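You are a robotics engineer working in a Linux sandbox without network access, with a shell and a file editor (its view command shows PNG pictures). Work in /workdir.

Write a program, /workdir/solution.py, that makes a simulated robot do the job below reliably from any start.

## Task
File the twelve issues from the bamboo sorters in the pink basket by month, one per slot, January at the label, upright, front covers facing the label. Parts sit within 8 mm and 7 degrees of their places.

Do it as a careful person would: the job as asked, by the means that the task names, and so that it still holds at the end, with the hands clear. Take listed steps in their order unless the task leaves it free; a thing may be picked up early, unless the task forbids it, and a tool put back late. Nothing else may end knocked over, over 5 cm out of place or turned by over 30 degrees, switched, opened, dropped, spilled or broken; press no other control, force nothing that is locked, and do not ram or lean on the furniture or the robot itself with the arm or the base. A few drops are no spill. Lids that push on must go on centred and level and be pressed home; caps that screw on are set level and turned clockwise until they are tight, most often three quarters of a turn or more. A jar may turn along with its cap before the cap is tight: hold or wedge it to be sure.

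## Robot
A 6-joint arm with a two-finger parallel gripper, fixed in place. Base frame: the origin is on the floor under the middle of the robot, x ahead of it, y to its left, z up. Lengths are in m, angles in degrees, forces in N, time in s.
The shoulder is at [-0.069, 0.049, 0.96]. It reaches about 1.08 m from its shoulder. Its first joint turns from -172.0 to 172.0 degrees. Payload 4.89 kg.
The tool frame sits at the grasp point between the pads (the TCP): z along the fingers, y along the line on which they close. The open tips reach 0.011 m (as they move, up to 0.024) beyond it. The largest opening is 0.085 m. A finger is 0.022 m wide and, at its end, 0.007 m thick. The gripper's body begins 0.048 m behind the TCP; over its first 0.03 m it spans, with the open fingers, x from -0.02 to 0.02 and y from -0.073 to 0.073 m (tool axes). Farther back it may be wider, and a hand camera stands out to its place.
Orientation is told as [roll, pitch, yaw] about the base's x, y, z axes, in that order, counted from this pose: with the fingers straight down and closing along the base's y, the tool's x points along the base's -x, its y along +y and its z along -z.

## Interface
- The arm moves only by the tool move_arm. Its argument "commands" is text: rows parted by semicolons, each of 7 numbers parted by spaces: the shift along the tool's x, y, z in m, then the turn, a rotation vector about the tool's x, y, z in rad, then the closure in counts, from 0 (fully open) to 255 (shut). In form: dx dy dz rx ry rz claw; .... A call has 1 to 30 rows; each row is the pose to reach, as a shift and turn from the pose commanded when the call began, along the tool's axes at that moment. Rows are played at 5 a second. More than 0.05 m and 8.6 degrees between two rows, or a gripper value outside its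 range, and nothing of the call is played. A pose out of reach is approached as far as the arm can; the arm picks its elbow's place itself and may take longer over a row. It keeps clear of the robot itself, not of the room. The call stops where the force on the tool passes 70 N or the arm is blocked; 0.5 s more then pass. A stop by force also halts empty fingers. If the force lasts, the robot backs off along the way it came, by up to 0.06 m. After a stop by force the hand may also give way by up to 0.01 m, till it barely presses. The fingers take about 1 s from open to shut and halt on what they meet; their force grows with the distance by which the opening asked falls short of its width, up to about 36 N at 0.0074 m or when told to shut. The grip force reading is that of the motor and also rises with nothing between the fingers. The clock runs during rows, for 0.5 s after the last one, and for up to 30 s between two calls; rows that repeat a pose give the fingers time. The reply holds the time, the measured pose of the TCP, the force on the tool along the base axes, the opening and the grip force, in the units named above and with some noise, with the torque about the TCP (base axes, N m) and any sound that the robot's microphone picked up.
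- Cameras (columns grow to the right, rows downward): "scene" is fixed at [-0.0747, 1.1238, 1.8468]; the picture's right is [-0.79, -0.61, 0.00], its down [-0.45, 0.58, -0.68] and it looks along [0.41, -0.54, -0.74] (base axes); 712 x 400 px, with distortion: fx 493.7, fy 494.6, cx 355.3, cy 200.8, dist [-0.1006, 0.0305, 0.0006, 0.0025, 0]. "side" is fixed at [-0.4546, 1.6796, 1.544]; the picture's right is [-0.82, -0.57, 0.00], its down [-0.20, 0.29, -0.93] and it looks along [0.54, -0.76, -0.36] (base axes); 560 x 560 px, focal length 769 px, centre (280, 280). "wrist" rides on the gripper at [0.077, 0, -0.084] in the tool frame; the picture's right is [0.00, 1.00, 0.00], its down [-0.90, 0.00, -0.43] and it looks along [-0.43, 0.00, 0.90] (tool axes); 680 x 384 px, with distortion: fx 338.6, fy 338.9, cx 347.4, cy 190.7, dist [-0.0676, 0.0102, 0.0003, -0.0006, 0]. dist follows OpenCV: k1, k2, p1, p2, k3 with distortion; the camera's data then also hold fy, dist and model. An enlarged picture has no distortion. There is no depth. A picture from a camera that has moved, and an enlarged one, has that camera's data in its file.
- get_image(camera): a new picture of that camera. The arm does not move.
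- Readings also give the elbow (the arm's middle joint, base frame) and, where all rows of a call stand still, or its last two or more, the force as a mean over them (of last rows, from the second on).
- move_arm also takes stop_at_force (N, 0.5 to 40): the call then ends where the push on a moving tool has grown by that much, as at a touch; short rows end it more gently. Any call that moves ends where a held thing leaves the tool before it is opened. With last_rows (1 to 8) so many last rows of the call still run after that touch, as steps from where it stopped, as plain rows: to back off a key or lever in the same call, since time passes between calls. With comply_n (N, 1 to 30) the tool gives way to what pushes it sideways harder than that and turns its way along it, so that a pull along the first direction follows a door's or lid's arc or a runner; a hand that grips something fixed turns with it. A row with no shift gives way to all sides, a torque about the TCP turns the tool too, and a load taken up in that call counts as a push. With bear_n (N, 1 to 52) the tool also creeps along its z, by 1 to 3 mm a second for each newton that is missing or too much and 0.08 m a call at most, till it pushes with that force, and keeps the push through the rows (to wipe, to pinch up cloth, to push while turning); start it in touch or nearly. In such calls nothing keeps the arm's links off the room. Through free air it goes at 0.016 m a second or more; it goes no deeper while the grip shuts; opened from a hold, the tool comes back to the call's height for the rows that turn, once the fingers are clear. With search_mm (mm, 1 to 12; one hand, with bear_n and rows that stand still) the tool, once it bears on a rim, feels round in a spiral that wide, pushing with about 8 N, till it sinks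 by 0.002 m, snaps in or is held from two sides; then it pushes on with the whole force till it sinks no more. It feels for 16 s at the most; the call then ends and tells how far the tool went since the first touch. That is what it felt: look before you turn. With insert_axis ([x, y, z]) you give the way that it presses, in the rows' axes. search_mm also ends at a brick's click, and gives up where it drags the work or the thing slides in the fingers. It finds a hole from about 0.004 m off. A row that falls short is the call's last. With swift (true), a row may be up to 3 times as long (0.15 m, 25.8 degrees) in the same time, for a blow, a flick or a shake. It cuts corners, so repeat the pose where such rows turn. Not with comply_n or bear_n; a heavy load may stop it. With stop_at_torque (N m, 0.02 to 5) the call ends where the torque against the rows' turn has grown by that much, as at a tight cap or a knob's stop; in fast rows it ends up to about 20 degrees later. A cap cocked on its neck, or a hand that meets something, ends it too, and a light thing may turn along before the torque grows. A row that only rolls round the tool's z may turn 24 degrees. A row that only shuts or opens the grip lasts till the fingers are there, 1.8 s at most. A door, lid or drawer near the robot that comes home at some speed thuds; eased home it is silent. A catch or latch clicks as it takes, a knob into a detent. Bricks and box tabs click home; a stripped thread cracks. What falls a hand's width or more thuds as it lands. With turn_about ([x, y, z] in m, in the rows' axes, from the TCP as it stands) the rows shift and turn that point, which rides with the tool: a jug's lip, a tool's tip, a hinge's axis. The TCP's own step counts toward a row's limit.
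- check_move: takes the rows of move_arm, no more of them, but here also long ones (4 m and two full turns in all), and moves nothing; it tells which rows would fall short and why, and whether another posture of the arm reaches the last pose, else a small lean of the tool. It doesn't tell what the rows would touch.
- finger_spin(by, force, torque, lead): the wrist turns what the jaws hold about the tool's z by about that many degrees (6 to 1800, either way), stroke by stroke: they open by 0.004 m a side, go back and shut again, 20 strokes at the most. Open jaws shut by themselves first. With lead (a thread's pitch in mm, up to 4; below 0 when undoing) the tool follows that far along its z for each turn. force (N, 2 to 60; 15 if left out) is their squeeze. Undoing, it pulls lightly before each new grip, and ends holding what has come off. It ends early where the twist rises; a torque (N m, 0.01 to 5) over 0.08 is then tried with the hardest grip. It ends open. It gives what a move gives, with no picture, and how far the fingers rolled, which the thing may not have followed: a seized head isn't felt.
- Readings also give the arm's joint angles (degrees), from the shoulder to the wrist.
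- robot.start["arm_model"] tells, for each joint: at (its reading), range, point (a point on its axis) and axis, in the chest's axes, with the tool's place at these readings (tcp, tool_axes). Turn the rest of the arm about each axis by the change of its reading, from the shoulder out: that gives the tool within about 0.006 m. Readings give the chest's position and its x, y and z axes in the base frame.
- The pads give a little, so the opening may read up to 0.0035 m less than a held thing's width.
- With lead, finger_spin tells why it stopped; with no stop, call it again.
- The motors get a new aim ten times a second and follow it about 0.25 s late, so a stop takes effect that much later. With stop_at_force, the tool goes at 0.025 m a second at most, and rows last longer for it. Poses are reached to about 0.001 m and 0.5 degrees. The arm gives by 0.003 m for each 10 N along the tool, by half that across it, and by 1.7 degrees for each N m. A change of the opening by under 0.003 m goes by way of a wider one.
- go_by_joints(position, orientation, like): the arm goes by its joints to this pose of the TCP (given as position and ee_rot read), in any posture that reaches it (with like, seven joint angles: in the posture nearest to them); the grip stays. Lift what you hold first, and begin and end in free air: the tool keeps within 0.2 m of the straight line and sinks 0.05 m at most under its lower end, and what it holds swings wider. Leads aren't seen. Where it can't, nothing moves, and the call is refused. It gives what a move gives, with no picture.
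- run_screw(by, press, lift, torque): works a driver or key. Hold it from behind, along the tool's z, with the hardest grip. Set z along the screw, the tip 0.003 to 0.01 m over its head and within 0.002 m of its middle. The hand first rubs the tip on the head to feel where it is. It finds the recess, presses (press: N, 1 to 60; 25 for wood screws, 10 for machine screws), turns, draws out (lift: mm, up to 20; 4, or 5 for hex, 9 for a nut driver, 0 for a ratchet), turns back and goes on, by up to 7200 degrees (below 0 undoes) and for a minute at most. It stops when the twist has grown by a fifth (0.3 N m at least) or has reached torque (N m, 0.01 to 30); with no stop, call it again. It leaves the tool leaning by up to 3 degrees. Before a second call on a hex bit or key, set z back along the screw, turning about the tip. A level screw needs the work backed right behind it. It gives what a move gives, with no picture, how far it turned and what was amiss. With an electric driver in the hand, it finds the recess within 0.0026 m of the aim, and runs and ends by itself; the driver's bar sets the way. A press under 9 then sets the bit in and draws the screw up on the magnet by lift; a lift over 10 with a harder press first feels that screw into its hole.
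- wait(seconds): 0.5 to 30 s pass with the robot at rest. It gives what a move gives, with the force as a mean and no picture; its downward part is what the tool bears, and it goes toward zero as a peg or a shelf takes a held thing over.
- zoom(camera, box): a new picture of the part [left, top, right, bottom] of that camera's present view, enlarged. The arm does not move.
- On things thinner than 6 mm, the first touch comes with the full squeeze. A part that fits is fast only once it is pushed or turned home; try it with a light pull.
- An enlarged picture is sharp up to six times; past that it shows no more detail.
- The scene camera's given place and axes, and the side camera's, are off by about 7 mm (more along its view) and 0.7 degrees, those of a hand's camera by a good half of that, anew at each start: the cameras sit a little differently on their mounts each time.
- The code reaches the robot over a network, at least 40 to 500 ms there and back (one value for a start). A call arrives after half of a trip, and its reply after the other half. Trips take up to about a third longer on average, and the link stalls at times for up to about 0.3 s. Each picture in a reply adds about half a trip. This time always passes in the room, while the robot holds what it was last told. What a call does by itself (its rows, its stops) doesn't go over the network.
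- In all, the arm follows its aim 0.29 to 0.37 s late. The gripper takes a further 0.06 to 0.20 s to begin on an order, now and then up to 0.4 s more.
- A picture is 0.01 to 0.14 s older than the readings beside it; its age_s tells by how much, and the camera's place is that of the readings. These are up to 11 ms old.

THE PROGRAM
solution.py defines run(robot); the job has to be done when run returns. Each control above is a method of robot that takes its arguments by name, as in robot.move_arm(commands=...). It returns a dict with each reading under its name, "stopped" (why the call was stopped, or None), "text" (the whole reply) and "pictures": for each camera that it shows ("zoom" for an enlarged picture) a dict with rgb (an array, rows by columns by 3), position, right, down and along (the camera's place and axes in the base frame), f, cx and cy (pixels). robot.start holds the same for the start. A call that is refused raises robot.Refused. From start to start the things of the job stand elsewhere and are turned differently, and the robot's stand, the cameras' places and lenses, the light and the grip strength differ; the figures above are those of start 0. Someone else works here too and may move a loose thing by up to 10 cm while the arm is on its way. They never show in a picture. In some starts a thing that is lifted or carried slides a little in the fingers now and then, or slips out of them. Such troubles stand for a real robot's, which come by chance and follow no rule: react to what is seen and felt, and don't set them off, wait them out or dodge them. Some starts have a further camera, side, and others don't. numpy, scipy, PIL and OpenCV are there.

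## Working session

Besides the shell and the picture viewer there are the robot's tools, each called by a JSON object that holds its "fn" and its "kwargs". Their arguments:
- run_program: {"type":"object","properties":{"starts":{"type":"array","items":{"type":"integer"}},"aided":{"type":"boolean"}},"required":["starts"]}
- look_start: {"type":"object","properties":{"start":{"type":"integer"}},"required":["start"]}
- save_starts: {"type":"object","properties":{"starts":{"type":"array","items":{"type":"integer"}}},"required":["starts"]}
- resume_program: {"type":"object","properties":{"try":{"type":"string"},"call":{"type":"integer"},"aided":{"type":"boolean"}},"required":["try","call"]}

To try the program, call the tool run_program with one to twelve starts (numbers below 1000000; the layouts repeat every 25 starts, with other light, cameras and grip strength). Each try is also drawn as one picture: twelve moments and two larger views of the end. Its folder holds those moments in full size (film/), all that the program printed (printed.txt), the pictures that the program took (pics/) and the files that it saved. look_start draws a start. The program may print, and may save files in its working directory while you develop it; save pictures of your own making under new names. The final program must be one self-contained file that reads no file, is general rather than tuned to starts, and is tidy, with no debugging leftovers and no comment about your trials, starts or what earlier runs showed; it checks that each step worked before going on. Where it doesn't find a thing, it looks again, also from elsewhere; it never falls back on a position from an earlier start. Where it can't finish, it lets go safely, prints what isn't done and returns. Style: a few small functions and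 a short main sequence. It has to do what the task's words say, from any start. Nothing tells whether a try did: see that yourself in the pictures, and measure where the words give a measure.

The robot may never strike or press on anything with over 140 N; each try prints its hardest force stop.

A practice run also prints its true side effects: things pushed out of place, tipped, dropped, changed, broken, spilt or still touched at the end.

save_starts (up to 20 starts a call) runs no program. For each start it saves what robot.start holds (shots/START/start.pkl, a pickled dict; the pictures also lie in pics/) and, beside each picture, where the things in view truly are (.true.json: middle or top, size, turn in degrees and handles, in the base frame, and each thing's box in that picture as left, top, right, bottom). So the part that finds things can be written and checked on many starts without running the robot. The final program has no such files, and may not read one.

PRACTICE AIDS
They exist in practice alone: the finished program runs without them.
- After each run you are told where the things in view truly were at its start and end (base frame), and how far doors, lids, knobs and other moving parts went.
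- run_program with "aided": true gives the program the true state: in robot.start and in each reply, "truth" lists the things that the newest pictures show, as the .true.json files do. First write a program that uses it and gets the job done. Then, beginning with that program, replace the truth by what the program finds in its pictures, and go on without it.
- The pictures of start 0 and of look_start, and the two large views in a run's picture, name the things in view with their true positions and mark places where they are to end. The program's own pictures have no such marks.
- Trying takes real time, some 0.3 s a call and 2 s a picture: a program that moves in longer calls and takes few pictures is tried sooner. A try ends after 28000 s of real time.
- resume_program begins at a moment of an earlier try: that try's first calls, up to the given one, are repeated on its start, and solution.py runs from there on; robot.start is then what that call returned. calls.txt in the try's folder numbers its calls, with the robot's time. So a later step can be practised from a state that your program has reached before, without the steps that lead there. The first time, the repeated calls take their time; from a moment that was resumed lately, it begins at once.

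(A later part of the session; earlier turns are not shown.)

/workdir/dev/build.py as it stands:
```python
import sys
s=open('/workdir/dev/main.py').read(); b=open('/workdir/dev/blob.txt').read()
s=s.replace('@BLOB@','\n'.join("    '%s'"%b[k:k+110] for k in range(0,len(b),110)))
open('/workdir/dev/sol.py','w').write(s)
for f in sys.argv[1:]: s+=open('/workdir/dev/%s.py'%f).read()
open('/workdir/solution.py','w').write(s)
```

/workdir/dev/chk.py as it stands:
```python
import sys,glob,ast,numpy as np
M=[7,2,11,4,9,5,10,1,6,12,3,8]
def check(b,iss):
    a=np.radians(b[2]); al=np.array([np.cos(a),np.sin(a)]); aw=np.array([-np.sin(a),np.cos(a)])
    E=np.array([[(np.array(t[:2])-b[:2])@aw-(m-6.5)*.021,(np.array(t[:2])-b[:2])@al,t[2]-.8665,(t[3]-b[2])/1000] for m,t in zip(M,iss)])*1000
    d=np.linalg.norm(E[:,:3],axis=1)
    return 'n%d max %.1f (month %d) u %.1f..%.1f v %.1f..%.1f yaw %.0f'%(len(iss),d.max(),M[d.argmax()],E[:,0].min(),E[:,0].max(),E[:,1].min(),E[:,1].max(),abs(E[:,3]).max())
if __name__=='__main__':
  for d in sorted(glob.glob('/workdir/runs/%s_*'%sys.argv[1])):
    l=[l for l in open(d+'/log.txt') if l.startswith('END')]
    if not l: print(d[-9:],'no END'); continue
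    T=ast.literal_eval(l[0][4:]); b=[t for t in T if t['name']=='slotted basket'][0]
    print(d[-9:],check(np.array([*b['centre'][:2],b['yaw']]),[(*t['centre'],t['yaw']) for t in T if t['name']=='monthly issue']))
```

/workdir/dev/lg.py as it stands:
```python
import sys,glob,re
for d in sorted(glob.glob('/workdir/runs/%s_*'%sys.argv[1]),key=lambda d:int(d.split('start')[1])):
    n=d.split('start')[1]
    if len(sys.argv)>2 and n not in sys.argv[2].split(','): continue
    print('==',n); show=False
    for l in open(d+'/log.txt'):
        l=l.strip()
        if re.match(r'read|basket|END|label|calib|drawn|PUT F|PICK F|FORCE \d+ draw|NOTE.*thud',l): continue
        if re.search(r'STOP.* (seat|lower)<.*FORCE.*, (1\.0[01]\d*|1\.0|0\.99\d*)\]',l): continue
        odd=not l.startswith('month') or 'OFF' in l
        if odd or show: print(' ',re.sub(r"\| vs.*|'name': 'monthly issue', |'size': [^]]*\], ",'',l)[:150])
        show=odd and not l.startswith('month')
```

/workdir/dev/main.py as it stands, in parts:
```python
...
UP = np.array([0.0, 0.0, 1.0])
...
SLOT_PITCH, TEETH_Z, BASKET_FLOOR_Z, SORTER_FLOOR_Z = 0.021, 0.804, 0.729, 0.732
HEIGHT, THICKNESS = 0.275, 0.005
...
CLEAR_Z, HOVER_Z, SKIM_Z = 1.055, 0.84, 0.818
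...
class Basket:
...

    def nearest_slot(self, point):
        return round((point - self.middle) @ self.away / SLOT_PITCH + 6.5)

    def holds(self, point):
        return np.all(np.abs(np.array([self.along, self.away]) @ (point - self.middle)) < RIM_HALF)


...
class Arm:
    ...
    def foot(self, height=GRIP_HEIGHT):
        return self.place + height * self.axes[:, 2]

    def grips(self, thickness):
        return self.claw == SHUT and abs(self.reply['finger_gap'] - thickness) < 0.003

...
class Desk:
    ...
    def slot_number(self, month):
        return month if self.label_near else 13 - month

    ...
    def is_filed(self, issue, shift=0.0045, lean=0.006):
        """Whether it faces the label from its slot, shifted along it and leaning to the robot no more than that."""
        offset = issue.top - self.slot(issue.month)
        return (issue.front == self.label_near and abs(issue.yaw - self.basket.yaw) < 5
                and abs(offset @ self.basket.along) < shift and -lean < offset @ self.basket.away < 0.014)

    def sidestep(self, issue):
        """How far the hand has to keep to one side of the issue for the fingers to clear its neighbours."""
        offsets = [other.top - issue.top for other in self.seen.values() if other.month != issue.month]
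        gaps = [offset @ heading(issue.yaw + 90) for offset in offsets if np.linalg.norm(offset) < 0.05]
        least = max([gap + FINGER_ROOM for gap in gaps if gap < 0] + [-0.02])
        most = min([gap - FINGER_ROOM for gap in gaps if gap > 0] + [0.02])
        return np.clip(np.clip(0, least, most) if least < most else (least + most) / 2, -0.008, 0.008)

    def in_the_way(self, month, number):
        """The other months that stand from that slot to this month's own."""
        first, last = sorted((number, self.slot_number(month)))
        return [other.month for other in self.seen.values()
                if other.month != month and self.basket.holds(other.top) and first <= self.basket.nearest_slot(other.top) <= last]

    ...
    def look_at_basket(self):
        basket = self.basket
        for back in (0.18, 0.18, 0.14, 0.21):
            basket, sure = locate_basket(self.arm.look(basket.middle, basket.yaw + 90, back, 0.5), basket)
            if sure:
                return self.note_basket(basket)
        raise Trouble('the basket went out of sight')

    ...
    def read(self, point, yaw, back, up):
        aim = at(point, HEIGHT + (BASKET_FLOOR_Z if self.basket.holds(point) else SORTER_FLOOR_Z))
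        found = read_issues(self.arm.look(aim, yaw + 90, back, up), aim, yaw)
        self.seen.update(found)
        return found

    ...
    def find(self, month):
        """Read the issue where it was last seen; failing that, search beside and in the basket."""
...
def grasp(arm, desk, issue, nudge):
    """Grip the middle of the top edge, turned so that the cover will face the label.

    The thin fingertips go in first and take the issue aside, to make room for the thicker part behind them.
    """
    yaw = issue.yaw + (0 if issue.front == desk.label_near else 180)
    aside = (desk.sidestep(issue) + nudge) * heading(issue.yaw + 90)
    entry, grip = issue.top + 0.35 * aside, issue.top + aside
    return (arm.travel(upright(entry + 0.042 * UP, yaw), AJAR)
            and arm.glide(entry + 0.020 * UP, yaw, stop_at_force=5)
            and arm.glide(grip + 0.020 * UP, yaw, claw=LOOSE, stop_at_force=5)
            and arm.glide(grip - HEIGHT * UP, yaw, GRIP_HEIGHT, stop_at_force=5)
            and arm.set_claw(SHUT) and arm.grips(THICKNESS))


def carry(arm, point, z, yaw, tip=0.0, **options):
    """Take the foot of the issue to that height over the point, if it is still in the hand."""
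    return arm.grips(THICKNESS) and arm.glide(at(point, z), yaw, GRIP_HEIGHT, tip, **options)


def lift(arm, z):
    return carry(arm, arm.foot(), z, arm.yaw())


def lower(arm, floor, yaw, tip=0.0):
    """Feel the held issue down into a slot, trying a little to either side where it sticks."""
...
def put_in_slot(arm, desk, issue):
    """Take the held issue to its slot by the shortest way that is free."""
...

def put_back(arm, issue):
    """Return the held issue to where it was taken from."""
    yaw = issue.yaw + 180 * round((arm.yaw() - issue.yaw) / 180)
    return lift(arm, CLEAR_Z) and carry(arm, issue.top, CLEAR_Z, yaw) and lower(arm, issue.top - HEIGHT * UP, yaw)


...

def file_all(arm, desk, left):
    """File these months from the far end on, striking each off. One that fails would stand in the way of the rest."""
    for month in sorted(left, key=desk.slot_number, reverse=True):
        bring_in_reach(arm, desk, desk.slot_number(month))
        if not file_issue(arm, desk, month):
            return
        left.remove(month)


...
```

{"fn": "run_program", "kwargs": {"starts": [150,151,152,153,157,161], "aided": true}}

```text
start 150: the program ran to its end; ended at 1150 s after 464 calls; force stops 0; side effects: none; picture: runs/017_start150/film.png
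truly, at the start (base frame, m): slotted basket middle [0.552, 0.54, 0.769], turned -42.0 degrees; monthly issue middle [0.234, 0.66, 0.87], turned -41.0 degrees; monthly issue middle [0.258, 0.683, 0.87], turned -41.0 degrees; monthly issue middle [0.281, 0.709, 0.87], turned 139.0 degrees; monthly issue middle [0.301, 0.736, 0.87], turned 139.0 degrees; monthly issue middle [0.328, 0.758, 0.87], turned -41.0 degrees; monthly issue middle [0.348, 0.786, 0.87], turned -41.0 degrees; monthly issue middle [0.628, 0.243, 0.87], turned -49.0 degrees; monthly issue middle [0.654, 0.265, 0.87], turned -49.0 degrees; monthly issue middle [0.684, 0.283, 0.87], turned 131.0 degrees; monthly issue middle [0.709, 0.306, 0.87], turned -49.0 degrees; monthly issue middle [0.735, 0.328, 0.87], turned -49.0 degrees; monthly issue middle [0.759, 0.352, 0.87], turned -49.0 degrees; bamboo sorter middle [0.692, 0.294, 0.757], turned -49.0 degrees
truly, at the end (base frame, m): slotted basket middle [0.552, 0.54, 0.769], turned -42.0 degrees; monthly issue middle [0.561, 0.55, 0.866], turned -42.0 degrees; monthly issue middle [0.491, 0.471, 0.867], turned -42.0 degrees; monthly issue middle [0.618, 0.612, 0.866], turned -42.0 degrees; monthly issue middle [0.52, 0.503, 0.866], turned -42.0 degrees; monthly issue middle [0.59, 0.581, 0.866], turned -42.0 degrees; monthly issue middle [0.533, 0.519, 0.866], turned -42.0 degrees; monthly issue middle [0.604, 0.596, 0.866], turned -42.0 degrees; monthly issue middle [0.476, 0.453, 0.866], turned -42.0 degrees; monthly issue middle [0.548, 0.534, 0.866], turned -42.0 degrees; monthly issue middle [0.631, 0.624, 0.866], turned -42.0 degrees; monthly issue middle [0.505, 0.488, 0.866], turned -42.0 degrees; monthly issue middle [0.576, 0.566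, 0.866], turned -42.0 degrees
truly, parts that move: front half of issue eighteen turns from 0 (shut) to 178 (open) degrees: -0 at the start, -0 to -0 on the way, -0 at the end; parcel scale tare button slides from 0 (shut) to 2 (open) mm: -0 at the start, -0 to -0 on the way, -0 at the end
All twelve are filed.

start 151: the program ran to its end; ended at 1071 s after 474 calls; force stops 0; side effects: none; picture: runs/017_start151/film.png
truly, at the start (base frame, m): slotted basket middle [0.598, 0.541, 0.769], turned -48.0 degrees; monthly issue middle [0.312, 0.653, 0.87], turned -40.0 degrees; monthly issue middle [0.337, 0.677, 0.87], turned -40.0 degrees; monthly issue middle [0.358, 0.703, 0.87], turned 140.0 degrees; monthly issue middle [0.378, 0.731, 0.87], turned 140.0 degrees; monthly issue middle [0.405, 0.753, 0.87], turned -40.0 degrees; monthly issue middle [0.424, 0.781, 0.87], turned -40.0 degrees; monthly issue middle [0.72, 0.252, 0.87], turned -36.0 degrees; monthly issue middle [0.74, 0.279, 0.87], turned -36.0 degrees; monthly issue middle [0.764, 0.303, 0.87], turned 144.0 degrees; monthly issue middle [0.784, 0.331, 0.87], turned -36.0 degrees; monthly issue middle [0.804, 0.359, 0.87], turned -36.0 degrees; monthly issue middle [0.821, 0.388, 0.87], turned -36.0 degrees
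truly, at the end (base frame, m): slotted basket middle [0.594, 0.54, 0.769], turned -47.0 degrees; monthly issue middle [0.603, 0.55, 0.867], turned -47.0 degrees; monthly issue middle [0.525, 0.479, 0.867], turned -47.0 degrees; monthly issue middle [0.663, 0.609, 0.866], turned -47.0 degrees; monthly issue middle [0.555, 0.509, 0.867], turned -47.0 degrees; monthly issue middle [0.635, 0.579, 0.866], turned -47.0 degrees; monthly issue middle [0.573, 0.521, 0.867], turned -47.0 degrees; monthly issue middle [0.651, 0.593, 0.866], turned -47.0 degrees; monthly issue middle [0.509, 0.462, 0.866], turned -47.0 degrees; monthly issue middle [0.586, 0.539, 0.866], turned -47.0 degrees; monthly issue middle [0.681, 0.621, 0.866], turned -47.0 degrees; monthly issue middle [0.542, 0.494, 0.866], turned -47.0 degrees; monthly issue middle [0.619, 0.565, 0.866], turned -47.0 degrees
truly, parts that move: parcel scale tare button slides from 0 (shut) to 2 (open) mm: -0 at the start, -0 to -0 on the way, -0 at the end; front half of issue eighteen turns from 0 (shut) to 178 (open) degrees: -0 at the start, -0 to -0 on the way, -0 at the end
All twelve are filed.

start 152: the program ran to its end; ended at 1288 s after 539 calls; force stops 0; side effects: none; picture: runs/017_start152/film.png
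truly, at the start (base frame, m): slotted basket middle [0.54, 0.514, 0.769], turned -46.0 degrees; monthly issue middle [0.256, 0.636, 0.87], turned -50.0 degrees; monthly issue middle [0.284, 0.655, 0.87], turned -50.0 degrees; monthly issue middle [0.31, 0.677, 0.87], turned 130.0 degrees; monthly issue middle [0.334, 0.702, 0.87], turned 130.0 degrees; monthly issue middle [0.363, 0.719, 0.87], turned -50.0 degrees; monthly issue middle [0.387, 0.743, 0.87], turned -50.0 degrees; monthly issue middle [0.674, 0.219, 0.87], turned -43.0 degrees; monthly issue middle [0.697, 0.244, 0.87], turned -43.0 degrees; monthly issue middle [0.724, 0.265, 0.87], turned 137.0 degrees; monthly issue middle [0.747, 0.29, 0.87], turned -43.0 degrees; monthly issue middle [0.77, 0.315, 0.87], turned -43.0 degrees; monthly issue middle [0.791, 0.342, 0.87], turned -43.0 degrees
truly, at the end (base frame, m): slotted basket middle [0.54, 0.514, 0.769], turned -46.0 degrees; monthly issue middle [0.549, 0.524, 0.867], turned -46.0 degrees; monthly issue middle [0.476, 0.449, 0.866], turned -46.0 degrees; monthly issue middle [0.604, 0.58, 0.867], turned -46.0 degrees; monthly issue middle [0.502, 0.482, 0.867], turned -46.0 degrees; monthly issue middle [0.58, 0.554, 0.866], turned -46.0 degrees; monthly issue middle [0.517, 0.492, 0.866], turned -46.0 degrees; monthly issue middle [0.594, 0.567, 0.867], turned -46.0 degrees; monthly issue middle [0.457, 0.432, 0.866], turned -46.0 degrees; monthly issue middle [0.533, 0.51, 0.867], turned -46.0 degrees; monthly issue middle [0.624, 0.597, 0.867], turned -46.0 degrees; monthly issue middle [0.49, 0.465, 0.866], turned -46.0 degrees; monthly issue middle [0.566, 0.537, 0.866], turned -46.0 degrees
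truly, parts that move: parcel scale tare button slides from 0 (shut) to 2 (open) mm: -0 at the start, -0 to -0 on the way, -0 at the end; front half of issue eighteen turns from 0 (shut) to 178 (open) degrees: -0 at the start, -0 to -0 on the way, -0 at the end
All twelve are filed.

start 153: the program ran to its end; ended at 750 s after 315 calls; force stops 0; side effects: none; picture: runs/017_start153/film.png
truly, at the start (base frame, m): slotted basket middle [0.605, 0.478, 0.769], turned -46.0 degrees; monthly issue middle [0.302, 0.593, 0.87], turned -50.0 degrees; monthly issue middle [0.33, 0.613, 0.87], turned -50.0 degrees; monthly issue middle [0.357, 0.634, 0.87], turned 130.0 degrees; monthly issue middle [0.381, 0.659, 0.87], turned 130.0 degrees; monthly issue middle [0.411, 0.676, 0.87], turned -50.0 degrees; monthly issue middle [0.435, 0.7, 0.87], turned -50.0 degrees; monthly issue middle [0.702, 0.177, 0.87], turned -39.0 degrees; monthly issue middle [0.724, 0.203, 0.87], turned -39.0 degrees; monthly issue middle [0.75, 0.226, 0.87], turned 141.0 degrees; monthly issue middle [0.771, 0.252, 0.87], turned -39.0 degrees; monthly issue middle [0.793, 0.278, 0.87], turned -39.0 degrees; monthly issue middle [0.812, 0.306, 0.87], turned -39.0 degrees
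truly, at the end (base frame, m): slotted basket middle [0.605, 0.478, 0.769], turned -46.0 degrees; monthly issue middle [0.302, 0.593, 0.87], turned -50.0 degrees; monthly issue middle [0.33, 0.613, 0.87], turned -50.0 degrees; monthly issue middle [0.676, 0.545, 0.867], turned -46.0 degrees; monthly issue middle [0.572, 0.442, 0.866], turned -46.0 degrees; monthly issue middle [0.411, 0.676, 0.87], turned -50.0 degrees; monthly issue middle [0.435, 0.7, 0.87], turned -50.0 degrees; monthly issue middle [0.721, 0.194, 0.869], turned -39.0 degrees; monthly issue middle [0.608, 0.496, 0.866], turned -46.0 degrees; monthly issue middle [0.75, 0.226, 0.87], turned 141.0 degrees; monthly issue middle [0.692, 0.559, 0.867], turned -46.0 degrees; monthly issue middle [0.794, 0.28, 0.869], turned -39.0 degrees; monthly issue middle [0.812, 0.306, 0.87], turned -39.0 degrees; bamboo sorter middle [0.756, 0.238, 0.757], turned -39.0 degrees
truly, parts that move: parcel scale tare button slides from 0 (shut) to 2 (open) mm: -0 at the start, -0 to -0 on the way, -0 at the end; front half of issue eighteen turns from 0 (shut) to 178 (open) degrees: -0 at the start, -0 to -0 on the way, -0 at the end
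Not filed: January, February, March, April, May, June, July, August, September, October

start 157: the program ran to its end; ended at 380 s after 144 calls; force stops 0; side effects: none; picture: runs/017_start157/film.png
truly, at the start (base frame, m): slotted basket middle [0.483, 0.512, 0.769], turned -44.0 degrees; monthly issue middle [0.201, 0.622, 0.87], turned -49.0 degrees; monthly issue middle [0.229, 0.642, 0.87], turned -49.0 degrees; monthly issue middle [0.254, 0.664, 0.87], turned 131.0 degrees; monthly issue middle [0.278, 0.689, 0.87], turned 131.0 degrees; monthly issue middle [0.308, 0.706, 0.87], turned -49.0 degrees; monthly issue middle [0.332, 0.731, 0.87], turned -49.0 degrees; monthly issue middle [0.58, 0.239, 0.87], turned -44.0 degrees; monthly issue middle [0.604, 0.263, 0.87], turned -44.0 degrees; monthly issue middle [0.632, 0.284, 0.87], turned 136.0 degrees; monthly issue middle [0.655, 0.308, 0.87], turned -44.0 degrees; monthly issue middle [0.679, 0.332, 0.87], turned -44.0 degrees; monthly issue middle [0.701, 0.359, 0.87], turned -44.0 degrees; bamboo sorter middle [0.639, 0.295, 0.757], turned -44.0 degrees
truly, at the end (base frame, m): slotted basket middle [0.483, 0.512, 0.769], turned -44.0 degrees; monthly issue middle [0.201, 0.622, 0.87], turned -49.0 degrees; monthly issue middle [0.228, 0.642, 0.87], turned -49.0 degrees; monthly issue middle [-0.114, 0.899, 0.627], turned -134.0 degrees; monthly issue middle [0.278, 0.689, 0.87], turned 131.0 degrees; monthly issue middle [0.308, 0.706, 0.87], turned -49.0 degrees; monthly issue middle [0.332, 0.731, 0.87], turned -49.0 degrees; monthly issue middle [0.58, 0.239, 0.87], turned -44.0 degrees; monthly issue middle [0.604, 0.263, 0.87], turned -44.0 degrees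; monthly issue middle [0.632, 0.284, 0.87], turned 136.0 degrees; monthly issue middle [0.564, 0.595, 0.866], turned -44.0 degrees; monthly issue middle [0.679, 0.332, 0.87], turned -44.0 degrees; monthly issue middle [0.701, 0.359, 0.87], turned -44.0 degrees
truly, parts that move: front half of issue eighteen turns from 0 (shut) to 178 (open) degrees: -0 at the start, -0 to -0 on the way, -0 at the end
Not filed: January, February, March, April, May, June, July, August, September, October, November

start 161: the program ran to its end; ended at 972 s after 440 calls; force stops 0; side effects: none; picture: runs/017_start161/film.png
truly, at the start (base frame, m): slotted basket middle [0.508, 0.569, 0.769], turned -42.0 degrees; monthly issue middle [0.201, 0.694, 0.87], turned -39.0 degrees; monthly issue middle [0.225, 0.719, 0.87], turned -39.0 degrees; monthly issue middle [0.246, 0.745, 0.87], turned 141.0 degrees; monthly issue middle [0.265, 0.773, 0.87], turned 141.0 degrees; monthly issue middle [0.291, 0.796, 0.87], turned -39.0 degrees; monthly issue middle [0.311, 0.824, 0.87], turned -39.0 degrees; monthly issue middle [0.608, 0.278, 0.87], turned -43.0 degrees; monthly issue middle [0.632, 0.303, 0.87], turned -43.0 degrees; monthly issue middle [0.659, 0.324, 0.87], turned 137.0 degrees; monthly issue middle [0.683, 0.349, 0.87], turned -43.0 degrees; monthly issue middle [0.706, 0.373, 0.87], turned -43.0 degrees; monthly issue middle [0.727, 0.4, 0.87], turned -43.0 degrees; bamboo sorter middle [0.259, 0.761, 0.757], turned -39.0 degrees
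truly, at the end (base frame, m): slotted basket middle [0.508, 0.569, 0.769], turned -42.0 degrees; monthly issue middle [0.517, 0.578, 0.867], turned -42.0 degrees; monthly issue middle [0.447, 0.5, 0.867], turned -42.0 degrees; monthly issue middle [0.574, 0.641, 0.866], turned -42.0 degrees; monthly issue middle [0.473, 0.533, 0.867], turned -42.0 degrees; monthly issue middle [0.545, 0.609, 0.867], turned -42.0 degrees; monthly issue middle [0.489, 0.549, 0.866], turned -42.0 degrees; monthly issue middle [0.56, 0.625, 0.867], turned -42.0 degrees; monthly issue middle [0.433, 0.484, 0.867], turned -42.0 degrees; monthly issue middle [0.5, 0.561, 0.866], turned -42.0 degrees; monthly issue middle [0.588, 0.657, 0.866], turned -42.0 degrees; monthly issue middle [0.462, 0.516, 0.866], turned -42.0 degrees; monthly issue middle [0.532, 0.594, 0.866], turned -42.0 degrees
truly, parts that move: front half of issue eighteen turns from 0 (shut) to 178 (open) degrees: -0 at the start, -0 to -0 on the way, -0 at the end; parcel scale tare button slides from 0 (shut) to 2 (open) mm: -0 at the start, -0 to -0 on the way, -0 at the end
All twelve are filed.
```

```bash
cd /workdir; python3 dev/chk.py 017; for s in 153 157; do echo == $s; grep -v "read\|basket [0-9]\|END" runs/017_start$s/log.txt | sed 's/| vs.*//' | cut -c1-150; done; grep -c SHIFT runs/017_*/log.txt
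```

```text
_start150 n12 max 3.9 (month 8) u -0.2..3.9 v -0.1..2.5 yaw 0
_start151 n12 max 6.2 (month 6) u 0.1..4.3 v -4.7..0.1 yaw 0
_start152 n12 max 4.5 (month 4) u -2.6..4.1 v -3.4..2.3 yaw 0
_start153 n12 max 341.0 (month 10) u -187.3..130.2 v -293.2..284.9 yaw 187
_start157 n12 max 773.5 (month 11) u -230.8..84.1 v -698.3..266.0 yaw 180
_start161 n12 max 4.0 (month 5) u -0.8..3.9 v -1.9..1.3 yaw 0
== 153
calibrated 374 err u 1.0 v 0.2 yaw 0.3 [-5.4 -2.3  7.4  2.6 -2.5 -0.8]
label near True
month 12 t63 f 0.86 
   SHIFT month 12 u 0 v -91
   STOP 45 99.5 skim<put_in_slot row 2: FORCE [0.5907, 0.4618, 1.0894] [-0.2, 0.0, -0.4] 0.0049
   STOP 49 104.0 skim<put_in_slot row 2: FORCE [0.6027, 0.4727, 1.1108] [-1.4, -0.5, -1.5] 0.0053
   PUT FAILED 49 [0.599 0.468 0.84 ] 0.0053
   STOP 53 122.3 lower<put_back row 4: FORCE [0.7049, 0.318, 1.0651] [1.2, 0.4, 1.7] 0.0047
   STOP 56 127.6 lower<put_back row 3: FORCE [0.7062, 0.3184, 1.0718] [-0.2, -0.5, -3.2] 0.0047
   STOP 59 135.3 lower<put_back row 6: FORCE [0.7006, 0.3113, 1.0082] [-0.9, -0.3, 0.8] 0.0047
month 12 t146 f 0.76 
month 12 t206 f 0.84 IN u 7.3 v 1.8 yaw 0.0 ok 
month 11 t214 b 0.85 
   SHIFT month 11 u 34 v -9
   sidestep 0.0080 nudge 0.000
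month 11 t320 b 0.92 
month 4 t329 f 0.85 IN u 147.6 v -7.0 yaw 0.0 OFF 
month 11 t375 b 0.93 
month 11 t436 f 0.78 IN u 7.1 v 1.3 yaw -0.6 ok 
month 10 t444 f 0.83 
   SHIFT month 10 u 34 v 10
   sidestep -0.0080 nudge 0.000
month 10 t545 f 0.86 
month 1 t552 f 0.83 IN u 189.3 v -9.4 yaw 0.1 OFF 
   STOP 242 572.4 bring_over<put_in_slot row 9: SLIP [0.5608, 0.4403, 1.3235] [0.7, 1.1, -1.0] 0.0
   NOTE 242 ['heard: thud']
   PUT FAILED 242 [0.569 0.449 1.053] 0.0
month 10 t582 f 0.86 
   STOP 264 621.4 skim<put_in_slot row 4: FORCE [0.6173, 0.4894, 1.088] [-2.0, -1.2, -1.8] 0.0053
   STOP 268 626.4 skim<put_in_slot row 2: FORCE [0.6177, 0.4893, 1.1117] [-1.2, -1.6, -0.8] 0.0053
   PUT FAILED 268 [0.615 0.488 0.841] 0.0053
   STOP 272 646.0 lower<put_back row 3: FORCE [0.7077, 0.1821, 1.0681] [0.9, 0.2, 0.6] 0.0049
month 10 t666 f 0.82 
   STOP 298 706.4 skim<put_in_slot row 4: FORCE [0.6168, 0.4894, 1.0876] [-1.1, -1.1, -1.9] 0.0053
   STOP 302 711.6 skim<put_in_slot row 2: FORCE [0.6175, 0.4897, 1.1129] [-2.2, -0.4, -1.4] 0.005
   PUT FAILED 302 [0.615 0.487 0.842] 0.005
   STOP 306 733.2 lower<put_back row 6: FORCE [0.712, 0.1853, 1.0156] [4.7, 2.0, -3.6] 0.0054
month 10 t745 f 0.76 
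== 157
calibrated 331 err u -1.1 v 0.0 yaw -0.1 [ 1.1 -0.5 -1.9  2.6 -3.6 -1. ]
label near True
month 12 t63 f 0.84 
month 12 t123 f 0.77 IN u -0.4 v 0.3 yaw 0.0 ok 
month 11 t131 b 0.91 
   SHIFT month 11 u -1 v -44
   STOP 76 173.5 skim<put_in_slot row 4: FORCE [0.5362, 0.5671, 1.0888] [1.2, 0.8, 0.2] 0.0046
   STOP 82 181.0 lower<seat row 2: FORCE [0.5437, 0.5747, 1.0884] [0.1, 0.1, -1.9] 0.0046
   STOP 85 185.7 lower<seat row 3: FORCE [0.5477, 0.5773, 1.0817] [0.3, -0.3, -2.4] 0.0046
   STOP 88 190.8 lower<seat row 3: FORCE [0.5411, 0.5716, 1.0812] [0.9, -1.2, -1.4] 0.0046
   STOP 91 195.5 lower<seat row 3: FORCE [0.5496, 0.582, 1.0783] [0.6, -0.5, -0.6] 0.0046
   STOP 94 201.1 lower<seat row 3: FORCE [0.538, 0.5689, 1.077] [0.4, 0.1, -0.6] 0.0046
   PUT FAILED 95 [0.542 0.571 0.841] 0.0046
   STOP 99 225.0 lower<put_back row 6: FORCE [0.2206, 0.6948, 1.0075] [0.4, 1.1, 0.4] 0.0052
   NOTE 135 ["out of reach, approached as far as the arm can: row 6 (row 6: the arm would meet the robot's body; short by 0.013 m and 0.0 degrees)"]
MISSING 11 [{'name': 'monthly issue', 'centre': [-0.114, 0.899, 0.627], 'size': [0.205, 0.005, 0.275], 'yaw': -134.0, 'tilt': 90, 'foot_top_z': [0.625
runs/017_start150/log.txt:3
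runs/017_start151/log.txt:4
runs/017_start152/log.txt:6
runs/017_start153/log.txt:3
runs/017_start157/log.txt:1
runs/017_start161/log.txt:4
```

View /workdir/runs/017_start157/film.png

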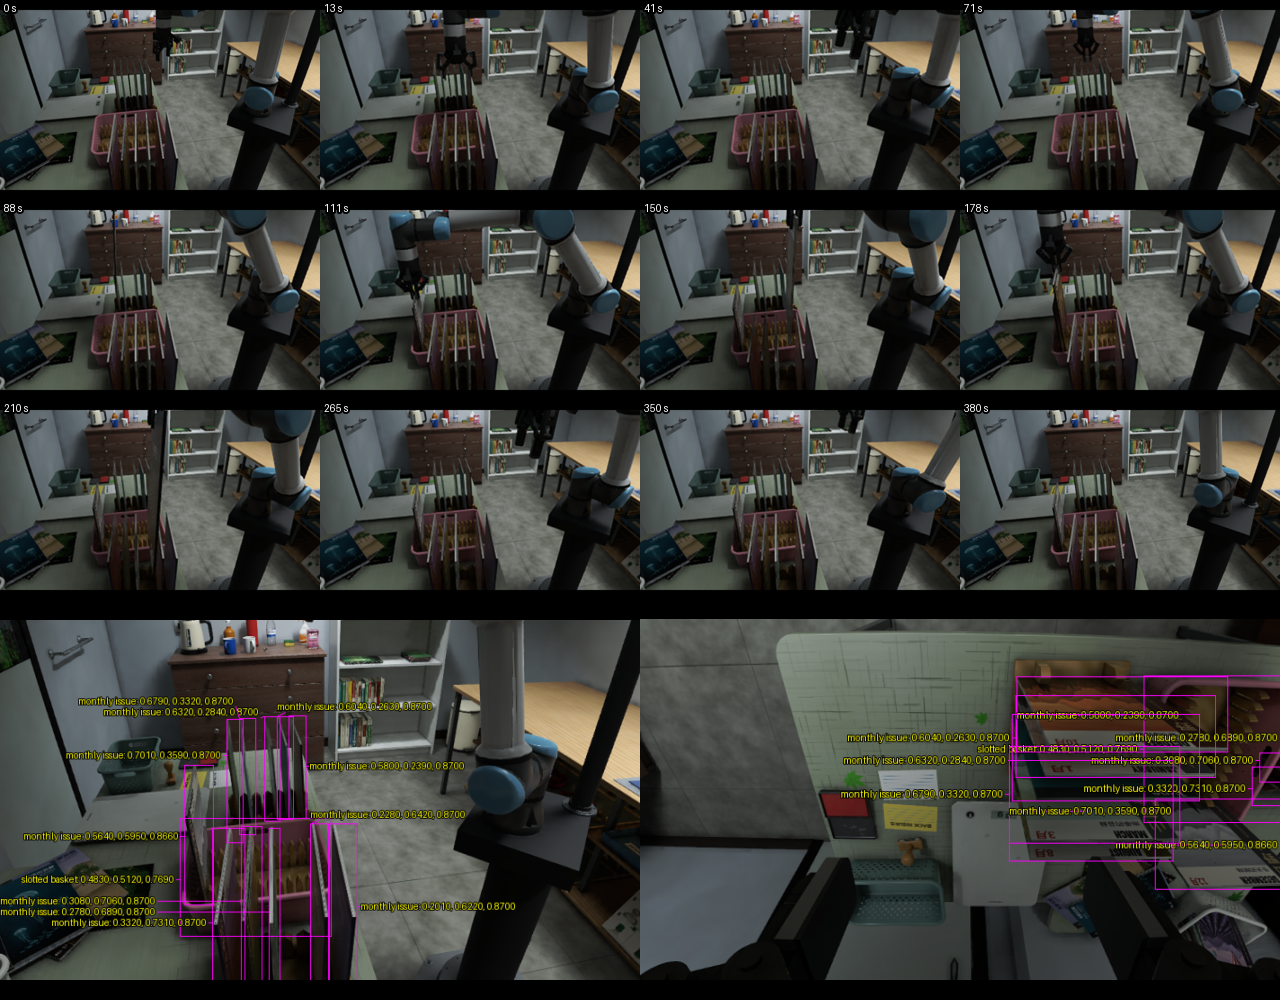

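```bash
cd /workdir; python3 - <<'E'
s=open('dev/main.py').read()
def rep(a,b,n=1):
    global s
    assert s.count(a)==n,(a,s.count(a))
    s=s.replace(a,b)
old=s[s.index('def put_back('):s.index('def file_all(')]
rep(old,'''def put_back(arm, desk, issue):
    """Return the held issue to where it was taken from."""
    yaw = desk.grip_yaw(issue)
    return lift(arm, CLEAR_Z) and carry(arm, issue.top, CLEAR_Z, yaw) and lower(arm, issue.top - HEIGHT * UP, yaw)


def file_issue(arm, desk, month, make_room=True):
    """Move the issue, and before it any other that has its slot, till it is seen to stand there."""
    missed = refused = 0
    for _ in range(12):
        issue = desk.find(month)
        if not issue or desk.is_filed(issue) or refused == 2:
            return issue and desk.is_filed(issue)
        intruders = desk.in_the_way(month, desk.slot_number(month))
        if intruders:
            if not (make_room and file_issue(arm, desk, intruders[0], make_room=False)):
                break
        elif not grasp(arm, desk, issue, nudge=(0, -0.005, 0.005)[missed % 3]):
            missed += 1
        elif put_in_slot(arm, desk, issue) or not arm.grips(THICKNESS):
            missed, yaw = 0, desk.basket.yaw if desk.basket.holds(arm.foot()) else issue.yaw
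            desk.seen[month] = issue._replace(top=arm.foot() + HEIGHT * UP, yaw=yaw)
        else:
            refused += 1
            put_back(arm, desk, issue)
        desk.look_at_basket()
    return False


''')
rep('''    def nearest_slot(self, point):
        return round((point - self.middle) @ self.away / SLOT_PITCH + 6.5)''','''    def slot_under(self, top):
        """The number of the slot in which an issue with this top stands, upright or leaning back."""
        return round(((top - self.middle) @ self.away - 0.004) / SLOT_PITCH + 6.5)''')
s=s.replace('nearest_slot','slot_under')
rep('''    def sidestep(self, issue):''','''    def grip_yaw(self, issue):
        """How to turn the hand for the grip, so that the cover faces the label once the hand is square to the basket."""
        return issue.yaw + (0 if issue.front == self.label_near else 180)

    def sidestep(self, issue):''')
rep('''    """Grip the middle of the top edge, turned so that the cover will face the label.
''','''    """Grip the middle of the top edge.
''')
rep("    yaw = issue.yaw + (0 if issue.front == desk.label_near else 180)\n    aside","    yaw = desk.grip_yaw(issue)\n    aside")
open('dev/main.py','w').write(s)
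E
python3 dev/build.py shim fault2; grep -n "yaw" dev/main.py | sed -n 1,200p | grep -n "def yaw" ; python3 dev/lg.py 017 150,151,152,161 | cut -c1-130
```

```text
9:159:    def yaw(self):
== 150
  SHIFT month 12 u -51 v 13
  sidestep -0.0004 nudge 0.000
  month 12 t101 f 0.76 
  FORCE 63 seat<put_in_slot [0.6325, 0.6267, 1.0041] [-2.0, 1.8, 9.5] [-0.21, 0.04, -0.03]
  month 12 t172 f 0.81 IN u 0.7 v 1.2 yaw -0.0 ok 
  STOP 80 201.8 lift<bring_over row 17: SLIP [0.2767, 0.6894, 1.2806] [0.2, 0.2, -1.4] 0.0002
  month 11 t220 b 0.87 
  SHIFT month 8 u -30 v 51
  STOP 182 465.9 grasp<file_issue row 2: FORCE [0.7756, 0.298, 1.0311] [-0.5, 0.1, 0.8] 0.0141
  sidestep 0.0080 nudge 0.000
  month 8 t477 f 0.83 
  STOP 195 495.2 lift<bring_over row 8: SLIP [0.7577, 0.352, 1.1023] [0.7, 1.4, -1.0] 0.0001
  month 8 t515 f 0.77 
  sidestep 0.0045 nudge 0.000
  month 8 t581 f 0.80 IN u 8.9 v -0.5 yaw -0.1 ok 
  SHIFT month 4 u -57 v -5
  STOP 327 824.0 grasp<file_issue row 2: FORCE [0.2595, 0.6966, 1.0312] [-0.4, -0.7, 0.6] 0.0141
  sidestep 0.0080 nudge 0.000
  month 4 t835 b 0.93 
== 151
  SHIFT month 11 u 34 v 14
  STOP 88 206.4 grasp<file_issue row 2: FORCE [0.3832, 0.7121, 1.0144] [0.3, 1.5, -0.7] 0.01
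  sidestep -0.0080 nudge 0.000
  month 11 t217 b 0.88 
  SHIFT month 5 u 34 v 12
  month 5 t666 f 0.80 
  SHIFT month 3 u 34 v 19
  month 3 t832 f 0.87 
  SHIFT month 1 u 34 v -68
  month 1 t985 f 0.88 
== 152
  SHIFT month 12 u -34 v -14
  STOP 35 84.2 grasp<file_issue row 2: FORCE [0.7202, 0.2839, 1.0095] [-0.9, 0.1, -0.6] 0.0101
  sidestep 0.0080 nudge 0.000
  month 12 t95 f 0.78 
  SHIFT month 9 u 2 v 32
  STOP 147 363.5 skim<put_in_slot row 2: FORCE [0.5401, 0.5147, 1.0897] [1.0, 0.3, -0.2] 0.0049
  STOP 153 373.6 lower<seat row 2: FORCE [0.5732, 0.546, 1.0883] [-0.7, -0.5, -1.7] 0.0049
  STOP 156 378.6 lower<seat row 2: FORCE [0.5755, 0.5496, 1.0871] [-0.5, -0.2, -1.4] 0.0049
  STOP 159 383.9 lower<seat row 2: FORCE [0.5696, 0.5437, 1.0871] [0.4, 0.0, -0.9] 0.0049
  STOP 162 388.9 lower<seat row 2: FORCE [0.5801, 0.5518, 1.0862] [0.0, -0.9, -0.7] 0.0049
  STOP 165 394.6 lower<seat row 2: FORCE [0.5667, 0.541, 1.0864] [0.0, -1.0, -2.1] 0.0049
  month 9 t431 f 0.84 
  SHIFT month 7 u -65 v 10
  month 7 t600 f 0.86 
  SHIFT month 5 u -4 v 44
  STOP 328 791.5 lower<seat row 1: FORCE [0.5124, 0.4884, 1.0881] [0.2, -0.7, -0.8] 0.0048
  STOP 331 796.7 lower<seat row 3: FORCE [0.5149, 0.4909, 1.0835] [1.2, -0.8, -1.8] 0.0048
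  STOP 334 802.0 lower<seat row 3: FORCE [0.51, 0.4859, 1.0828] [0.6, 0.1, -1.5] 0.0048
  STOP 337 807.3 lower<seat row 3: FORCE [0.5172, 0.4947, 1.0822] [0.9, 0.3, -0.2] 0.0048
  STOP 340 813.2 lower<seat row 3: FORCE [0.5071, 0.4821, 1.0814] [-0.1, -0.5, -0.7] 0.0048
  month 5 t850 f 0.83 
  SHIFT month 3 u 34 v 4
  month 3 t1017 f 0.81 
  SHIFT month 2 u 60 v -39
  month 2 t1116 f 0.85 
== 161
  SHIFT month 10 u 54 v 35
  STOP 92 212.7 grasp<file_issue row 2: FORCE [0.6716, 0.297, 1.0312] [0.2, 0.2, 1.1] 0.0146
  sidestep -0.0025 nudge 0.000
  month 10 t222 f 0.77 
  SHIFT month 9 u 40 v -27
  STOP 131 305.0 grasp<file_issue row 2: FORCE [0.2949, 0.8431, 1.032] [0.2, -0.7, 0.3] 0.0139
  sidestep 0.0080 nudge 0.000
  month 9 t315 f 0.79 
  SHIFT month 5 u -55 v 9
  STOP 260 587.2 grasp<file_issue row 2: FORCE [0.2808, 0.7732, 1.0313] [0.4, 0.5, 1.0] 0.0141
  sidestep 0.0080 nudge 0.000
  month 5 t597 f 0.83 
  SHIFT month 4 u 51 v -6
  month 4 t689 b 0.87 
```

{"fn": "run_program", "kwargs": {"starts": [153,157,154,155,158,160], "aided": true}}

```text
start 153: the program ran to its end; ended at 1134 s after 517 calls; force stops 0; side effects: none; picture: runs/018_start153/film.png
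truly, at the start (base frame, m): slotted basket middle [0.605, 0.478, 0.769], turned -46.0 degrees; monthly issue middle [0.302, 0.593, 0.87], turned -50.0 degrees; monthly issue middle [0.33, 0.613, 0.87], turned -50.0 degrees; monthly issue middle [0.357, 0.634, 0.87], turned 130.0 degrees; monthly issue middle [0.381, 0.659, 0.87], turned 130.0 degrees; monthly issue middle [0.411, 0.676, 0.87], turned -50.0 degrees; monthly issue middle [0.435, 0.7, 0.87], turned -50.0 degrees; monthly issue middle [0.702, 0.177, 0.87], turned -39.0 degrees; monthly issue middle [0.724, 0.203, 0.87], turned -39.0 degrees; monthly issue middle [0.75, 0.226, 0.87], turned 141.0 degrees; monthly issue middle [0.771, 0.252, 0.87], turned -39.0 degrees; monthly issue middle [0.793, 0.278, 0.87], turned -39.0 degrees; monthly issue middle [0.812, 0.306, 0.87], turned -39.0 degrees
truly, at the end (base frame, m): slotted basket middle [0.605, 0.478, 0.769], turned -46.0 degrees; monthly issue middle [0.615, 0.487, 0.867], turned -46.0 degrees; monthly issue middle [0.539, 0.415, 0.866], turned -46.0 degrees; monthly issue middle [0.675, 0.546, 0.867], turned -46.0 degrees; monthly issue middle [0.57, 0.443, 0.867], turned -46.0 degrees; monthly issue middle [0.644, 0.517, 0.867], turned -46.0 degrees; monthly issue middle [0.585, 0.458, 0.866], turned -46.0 degrees; monthly issue middle [0.66, 0.533, 0.866], turned -46.0 degrees; monthly issue middle [0.526, 0.399, 0.866], turned -46.0 degrees; monthly issue middle [0.6, 0.473, 0.866], turned -46.0 degrees; monthly issue middle [0.691, 0.56, 0.866], turned -46.0 degrees; monthly issue middle [0.554, 0.429, 0.867], turned -46.0 degrees; monthly issue middle [0.63, 0.503, 0.866], turned -46.0 degrees
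truly, parts that move: parcel scale tare button slides from 0 (shut) to 2 (open) mm: -0 at the start, -0 to -0 on the way, -0 at the end; front half of issue eighteen turns from 0 (shut) to 178 (open) degrees: -0 at the start, -0 to -0 on the way, -0 at the end
All twelve are filed.

start 157: the program ran to its end; ended at 996 s after 454 calls; force stops 0; side effects: none; picture: runs/018_start157/film.png
truly, at the start (base frame, m): slotted basket middle [0.483, 0.512, 0.769], turned -44.0 degrees; monthly issue middle [0.201, 0.622, 0.87], turned -49.0 degrees; monthly issue middle [0.229, 0.642, 0.87], turned -49.0 degrees; monthly issue middle [0.254, 0.664, 0.87], turned 131.0 degrees; monthly issue middle [0.278, 0.689, 0.87], turned 131.0 degrees; monthly issue middle [0.308, 0.706, 0.87], turned -49.0 degrees; monthly issue middle [0.332, 0.731, 0.87], turned -49.0 degrees; monthly issue middle [0.58, 0.239, 0.87], turned -44.0 degrees; monthly issue middle [0.604, 0.263, 0.87], turned -44.0 degrees; monthly issue middle [0.632, 0.284, 0.87], turned 136.0 degrees; monthly issue middle [0.655, 0.308, 0.87], turned -44.0 degrees; monthly issue middle [0.679, 0.332, 0.87], turned -44.0 degrees; monthly issue middle [0.701, 0.359, 0.87], turned -44.0 degrees; bamboo sorter middle [0.639, 0.295, 0.757], turned -44.0 degrees
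truly, at the end (base frame, m): slotted basket middle [0.483, 0.512, 0.769], turned -44.0 degrees; monthly issue middle [0.488, 0.518, 0.867], turned -44.0 degrees; monthly issue middle [0.42, 0.446, 0.866], turned -44.0 degrees; monthly issue middle [0.55, 0.584, 0.866], turned -44.0 degrees; monthly issue middle [0.449, 0.477, 0.866], turned -44.0 degrees; monthly issue middle [0.522, 0.552, 0.866], turned -44.0 degrees; monthly issue middle [0.463, 0.491, 0.867], turned -44.0 degrees; monthly issue middle [0.536, 0.568, 0.866], turned -44.0 degrees; monthly issue middle [0.402, 0.428, 0.866], turned -44.0 degrees; monthly issue middle [0.477, 0.508, 0.866], turned -44.0 degrees; monthly issue middle [0.563, 0.594, 0.866], turned -44.0 degrees; monthly issue middle [0.434, 0.462, 0.866], turned -44.0 degrees; monthly issue middle [0.507, 0.538, 0.866], turned -44.0 degrees
truly, parts that move: front half of issue eighteen turns from 0 (shut) to 178 (open) degrees: -0 at the start, -0 to -0 on the way, -0 at the end; parcel scale tare button slides from 0 (shut) to 2 (open) mm: -0 at the start, -0 to -0 on the way, -0 at the end
All twelve are filed.

start 154: the program ran to its end; ended at 1181 s after 524 calls; force stops 0; side effects: none; picture: runs/018_start154/film.png
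truly, at the start (base frame, m): slotted basket middle [0.664, 0.527, 0.769], turned -46.0 degrees; monthly issue middle [0.349, 0.615, 0.87], turned -45.0 degrees; monthly issue middle [0.375, 0.637, 0.87], turned -45.0 degrees; monthly issue middle [0.399, 0.661, 0.87], turned 135.0 degrees; monthly issue middle [0.421, 0.687, 0.87], turned 135.0 degrees; monthly issue middle [0.45, 0.706, 0.87], turned -45.0 degrees; monthly issue middle [0.472, 0.733, 0.87], turned -45.0 degrees; monthly issue middle [0.761, 0.209, 0.87], turned -35.0 degrees; monthly issue middle [0.781, 0.237, 0.87], turned -35.0 degrees; monthly issue middle [0.805, 0.261, 0.87], turned 145.0 degrees; monthly issue middle [0.825, 0.289, 0.87], turned -35.0 degrees; monthly issue middle [0.844, 0.317, 0.87], turned -35.0 degrees; monthly issue middle [0.861, 0.347, 0.87], turned -35.0 degrees
truly, at the end (base frame, m): slotted basket middle [0.664, 0.522, 0.769], turned -47.0 degrees; monthly issue middle [0.674, 0.529, 0.867], turned -47.0 degrees; monthly issue middle [0.598, 0.458, 0.867], turned -47.0 degrees; monthly issue middle [0.735, 0.587, 0.867], turned -47.0 degrees; monthly issue middle [0.629, 0.487, 0.866], turned -47.0 degrees; monthly issue middle [0.704, 0.559, 0.867], turned -47.0 degrees; monthly issue middle [0.645, 0.501, 0.866], turned -47.0 degrees; monthly issue middle [0.721, 0.572, 0.867], turned -47.0 degrees; monthly issue middle [0.582, 0.443, 0.867], turned -47.0 degrees; monthly issue middle [0.66, 0.516, 0.866], turned -47.0 degrees; monthly issue middle [0.751, 0.601, 0.867], turned -47.0 degrees; monthly issue middle [0.612, 0.472, 0.867], turned -47.0 degrees; monthly issue middle [0.692, 0.542, 0.867], turned -47.0 degrees
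truly, parts that move: parcel scale tare button slides from 0 (shut) to 2 (open) mm: -0 at the start, -0 to -0 on the way, -0 at the end; front half of issue eighteen turns from 0 (shut) to 178 (open) degrees: -0 at the start, -0 to -0 on the way, -0 at the end
All twelve are filed.

start 155: the program ran to its end; ended at 1044 s after 458 calls; force stops 0; side effects: none; picture: runs/018_start155/film.png
truly, at the start (base frame, m): slotted basket middle [0.443, 0.552, 0.769], turned -50.0 degrees; monthly issue middle [0.162, 0.66, 0.87], turned -42.0 degrees; monthly issue middle [0.187, 0.683, 0.87], turned -42.0 degrees; monthly issue middle [0.21, 0.708, 0.87], turned 138.0 degrees; monthly issue middle [0.231, 0.735, 0.87], turned 138.0 degrees; monthly issue middle [0.258, 0.756, 0.87], turned -42.0 degrees; monthly issue middle [0.279, 0.783, 0.87], turned -42.0 degrees; monthly issue middle [0.589, 0.231, 0.87], turned -40.0 degrees; monthly issue middle [0.611, 0.258, 0.87], turned -40.0 degrees; monthly issue middle [0.637, 0.28, 0.87], turned 140.0 degrees; monthly issue middle [0.659, 0.306, 0.87], turned -40.0 degrees; monthly issue middle [0.681, 0.332, 0.87], turned -40.0 degrees; monthly issue middle [0.701, 0.36, 0.87], turned -40.0 degrees; bamboo sorter middle [0.224, 0.723, 0.757], turned -42.0 degrees
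truly, at the end (base frame, m): slotted basket middle [0.443, 0.552, 0.769], turned -50.0 degrees; monthly issue middle [0.456, 0.558, 0.866], turned -50.0 degrees; monthly issue middle [0.374, 0.492, 0.866], turned -50.0 degrees; monthly issue middle [0.52, 0.612, 0.866], turned -50.0 degrees; monthly issue middle [0.407, 0.518, 0.867], turned -50.0 degrees; monthly issue middle [0.488, 0.585, 0.866], turned -50.0 degrees; monthly issue middle [0.422, 0.533, 0.866], turned -50.0 degrees; monthly issue middle [0.503, 0.599, 0.867], turned -50.0 degrees; monthly issue middle [0.356, 0.48, 0.867], turned -50.0 degrees; monthly issue middle [0.44, 0.545, 0.866], turned -50.0 degrees; monthly issue middle [0.535, 0.625, 0.867], turned -51.0 degrees; monthly issue middle [0.39, 0.504, 0.867], turned -50.0 degrees; monthly issue middle [0.47, 0.572, 0.867], turned -50.0 degrees
truly, parts that move: front half of issue eighteen turns from 0 (shut) to 178 (open) degrees: -0 at the start, -0 to -0 on the way, -0 at the end; parcel scale tare button slides from 0 (shut) to 2 (open) mm: -0 at the start, -0 to -0 on the way, -0 at the end
All twelve are filed.

start 158: the program ran to its end; ended at 1327 s after 555 calls; force stops 0; side effects: none; picture: runs/018_start158/film.png
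truly, at the start (base frame, m): slotted basket middle [0.57, 0.599, 0.769], turned -43.0 degrees; monthly issue middle [0.278, 0.686, 0.87], turned -45.0 degrees; monthly issue middle [0.304, 0.708, 0.87], turned -45.0 degrees; monthly issue middle [0.328, 0.732, 0.87], turned 135.0 degrees; monthly issue middle [0.35, 0.758, 0.87], turned 135.0 degrees; monthly issue middle [0.379, 0.778, 0.87], turned -45.0 degrees; monthly issue middle [0.401, 0.804, 0.87], turned -45.0 degrees; monthly issue middle [0.663, 0.318, 0.87], turned -65.0 degrees; monthly issue middle [0.694, 0.333, 0.87], turned -65.0 degrees; monthly issue middle [0.728, 0.342, 0.87], turned 115.0 degrees; monthly issue middle [0.758, 0.356, 0.87], turned -65.0 degrees; monthly issue middle [0.789, 0.371, 0.87], turned -65.0 degrees; monthly issue middle [0.818, 0.388, 0.87], turned -65.0 degrees
truly, at the end (base frame, m): slotted basket middle [0.567, 0.597, 0.769], turned -43.0 degrees; monthly issue middle [0.576, 0.607, 0.866], turned -43.0 degrees; monthly issue middle [0.504, 0.532, 0.866], turned -43.0 degrees; monthly issue middle [0.631, 0.671, 0.866], turned -43.0 degrees; monthly issue middle [0.53, 0.564, 0.866], turned -43.0 degrees; monthly issue middle [0.605, 0.638, 0.866], turned -43.0 degrees; monthly issue middle [0.546, 0.578, 0.866], turned -43.0 degrees; monthly issue middle [0.618, 0.654, 0.866], turned -43.0 degrees; monthly issue middle [0.486, 0.513, 0.866], turned -43.0 degrees; monthly issue middle [0.56, 0.594, 0.866], turned -43.0 degrees; monthly issue middle [0.648, 0.684, 0.866], turned -43.0 degrees; monthly issue middle [0.519, 0.546, 0.866], turned -43.0 degrees; monthly issue middle [0.59, 0.623, 0.866], turned -43.0 degrees
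truly, parts that move: parcel scale tare button slides from 0 (shut) to 2 (open) mm: -0 at the start, -0 to -0 on the way, -0 at the end; front half of issue eighteen turns from 0 (shut) to 178 (open) degrees: -0 at the start, -0 to -0 on the way, -0 at the end
All twelve are filed.

start 160: the program ran to its end; ended at 1474 s after 601 calls; force stops 0; side effects: none; picture: runs/018_start160/film.png
truly, at the start (base frame, m): slotted basket middle [0.545, 0.577, 0.769], turned -37.0 degrees; monthly issue middle [0.228, 0.662, 0.87], turned -45.0 degrees; monthly issue middle [0.254, 0.684, 0.87], turned -45.0 degrees; monthly issue middle [0.278, 0.708, 0.87], turned 135.0 degrees; monthly issue middle [0.3, 0.734, 0.87], turned 135.0 degrees; monthly issue middle [0.328, 0.754, 0.87], turned -45.0 degrees; monthly issue middle [0.35, 0.78, 0.87], turned -45.0 degrees; monthly issue middle [0.648, 0.258, 0.87], turned -43.0 degrees; monthly issue middle [0.671, 0.283, 0.87], turned -43.0 degrees; monthly issue middle [0.698, 0.304, 0.87], turned 137.0 degrees; monthly issue middle [0.721, 0.329, 0.87], turned -43.0 degrees; monthly issue middle [0.744, 0.354, 0.87], turned -43.0 degrees; monthly issue middle [0.765, 0.381, 0.87], turned -43.0 degrees
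truly, at the end (base frame, m): slotted basket middle [0.541, 0.574, 0.769], turned -37.0 degrees; monthly issue middle [0.549, 0.584, 0.866], turned -37.0 degrees; monthly issue middle [0.487, 0.501, 0.866], turned -37.0 degrees; monthly issue middle [0.6, 0.651, 0.867], turned -37.0 degrees; monthly issue middle [0.51, 0.534, 0.867], turned -37.0 degrees; monthly issue middle [0.574, 0.618, 0.866], turned -37.0 degrees; monthly issue middle [0.523, 0.551, 0.867], turned -37.0 degrees; monthly issue middle [0.588, 0.635, 0.866], turned -37.0 degrees; monthly issue middle [0.472, 0.484, 0.867], turned -37.0 degrees; monthly issue middle [0.536, 0.568, 0.867], turned -37.0 degrees; monthly issue middle [0.613, 0.668, 0.866], turned -37.0 degrees; monthly issue middle [0.498, 0.517, 0.867], turned -37.0 degrees; monthly issue middle [0.561, 0.602, 0.866], turned -37.0 degrees
truly, parts that move: parcel scale tare button slides from 0 (shut) to 2 (open) mm: -0 at the start, -0 to -0 on the way, -0 at the end; front half of issue eighteen turns from 0 (shut) to 178 (open) degrees: -0 at the start, -0 to -0 on the way, -0 at the end
All twelve are filed.
```

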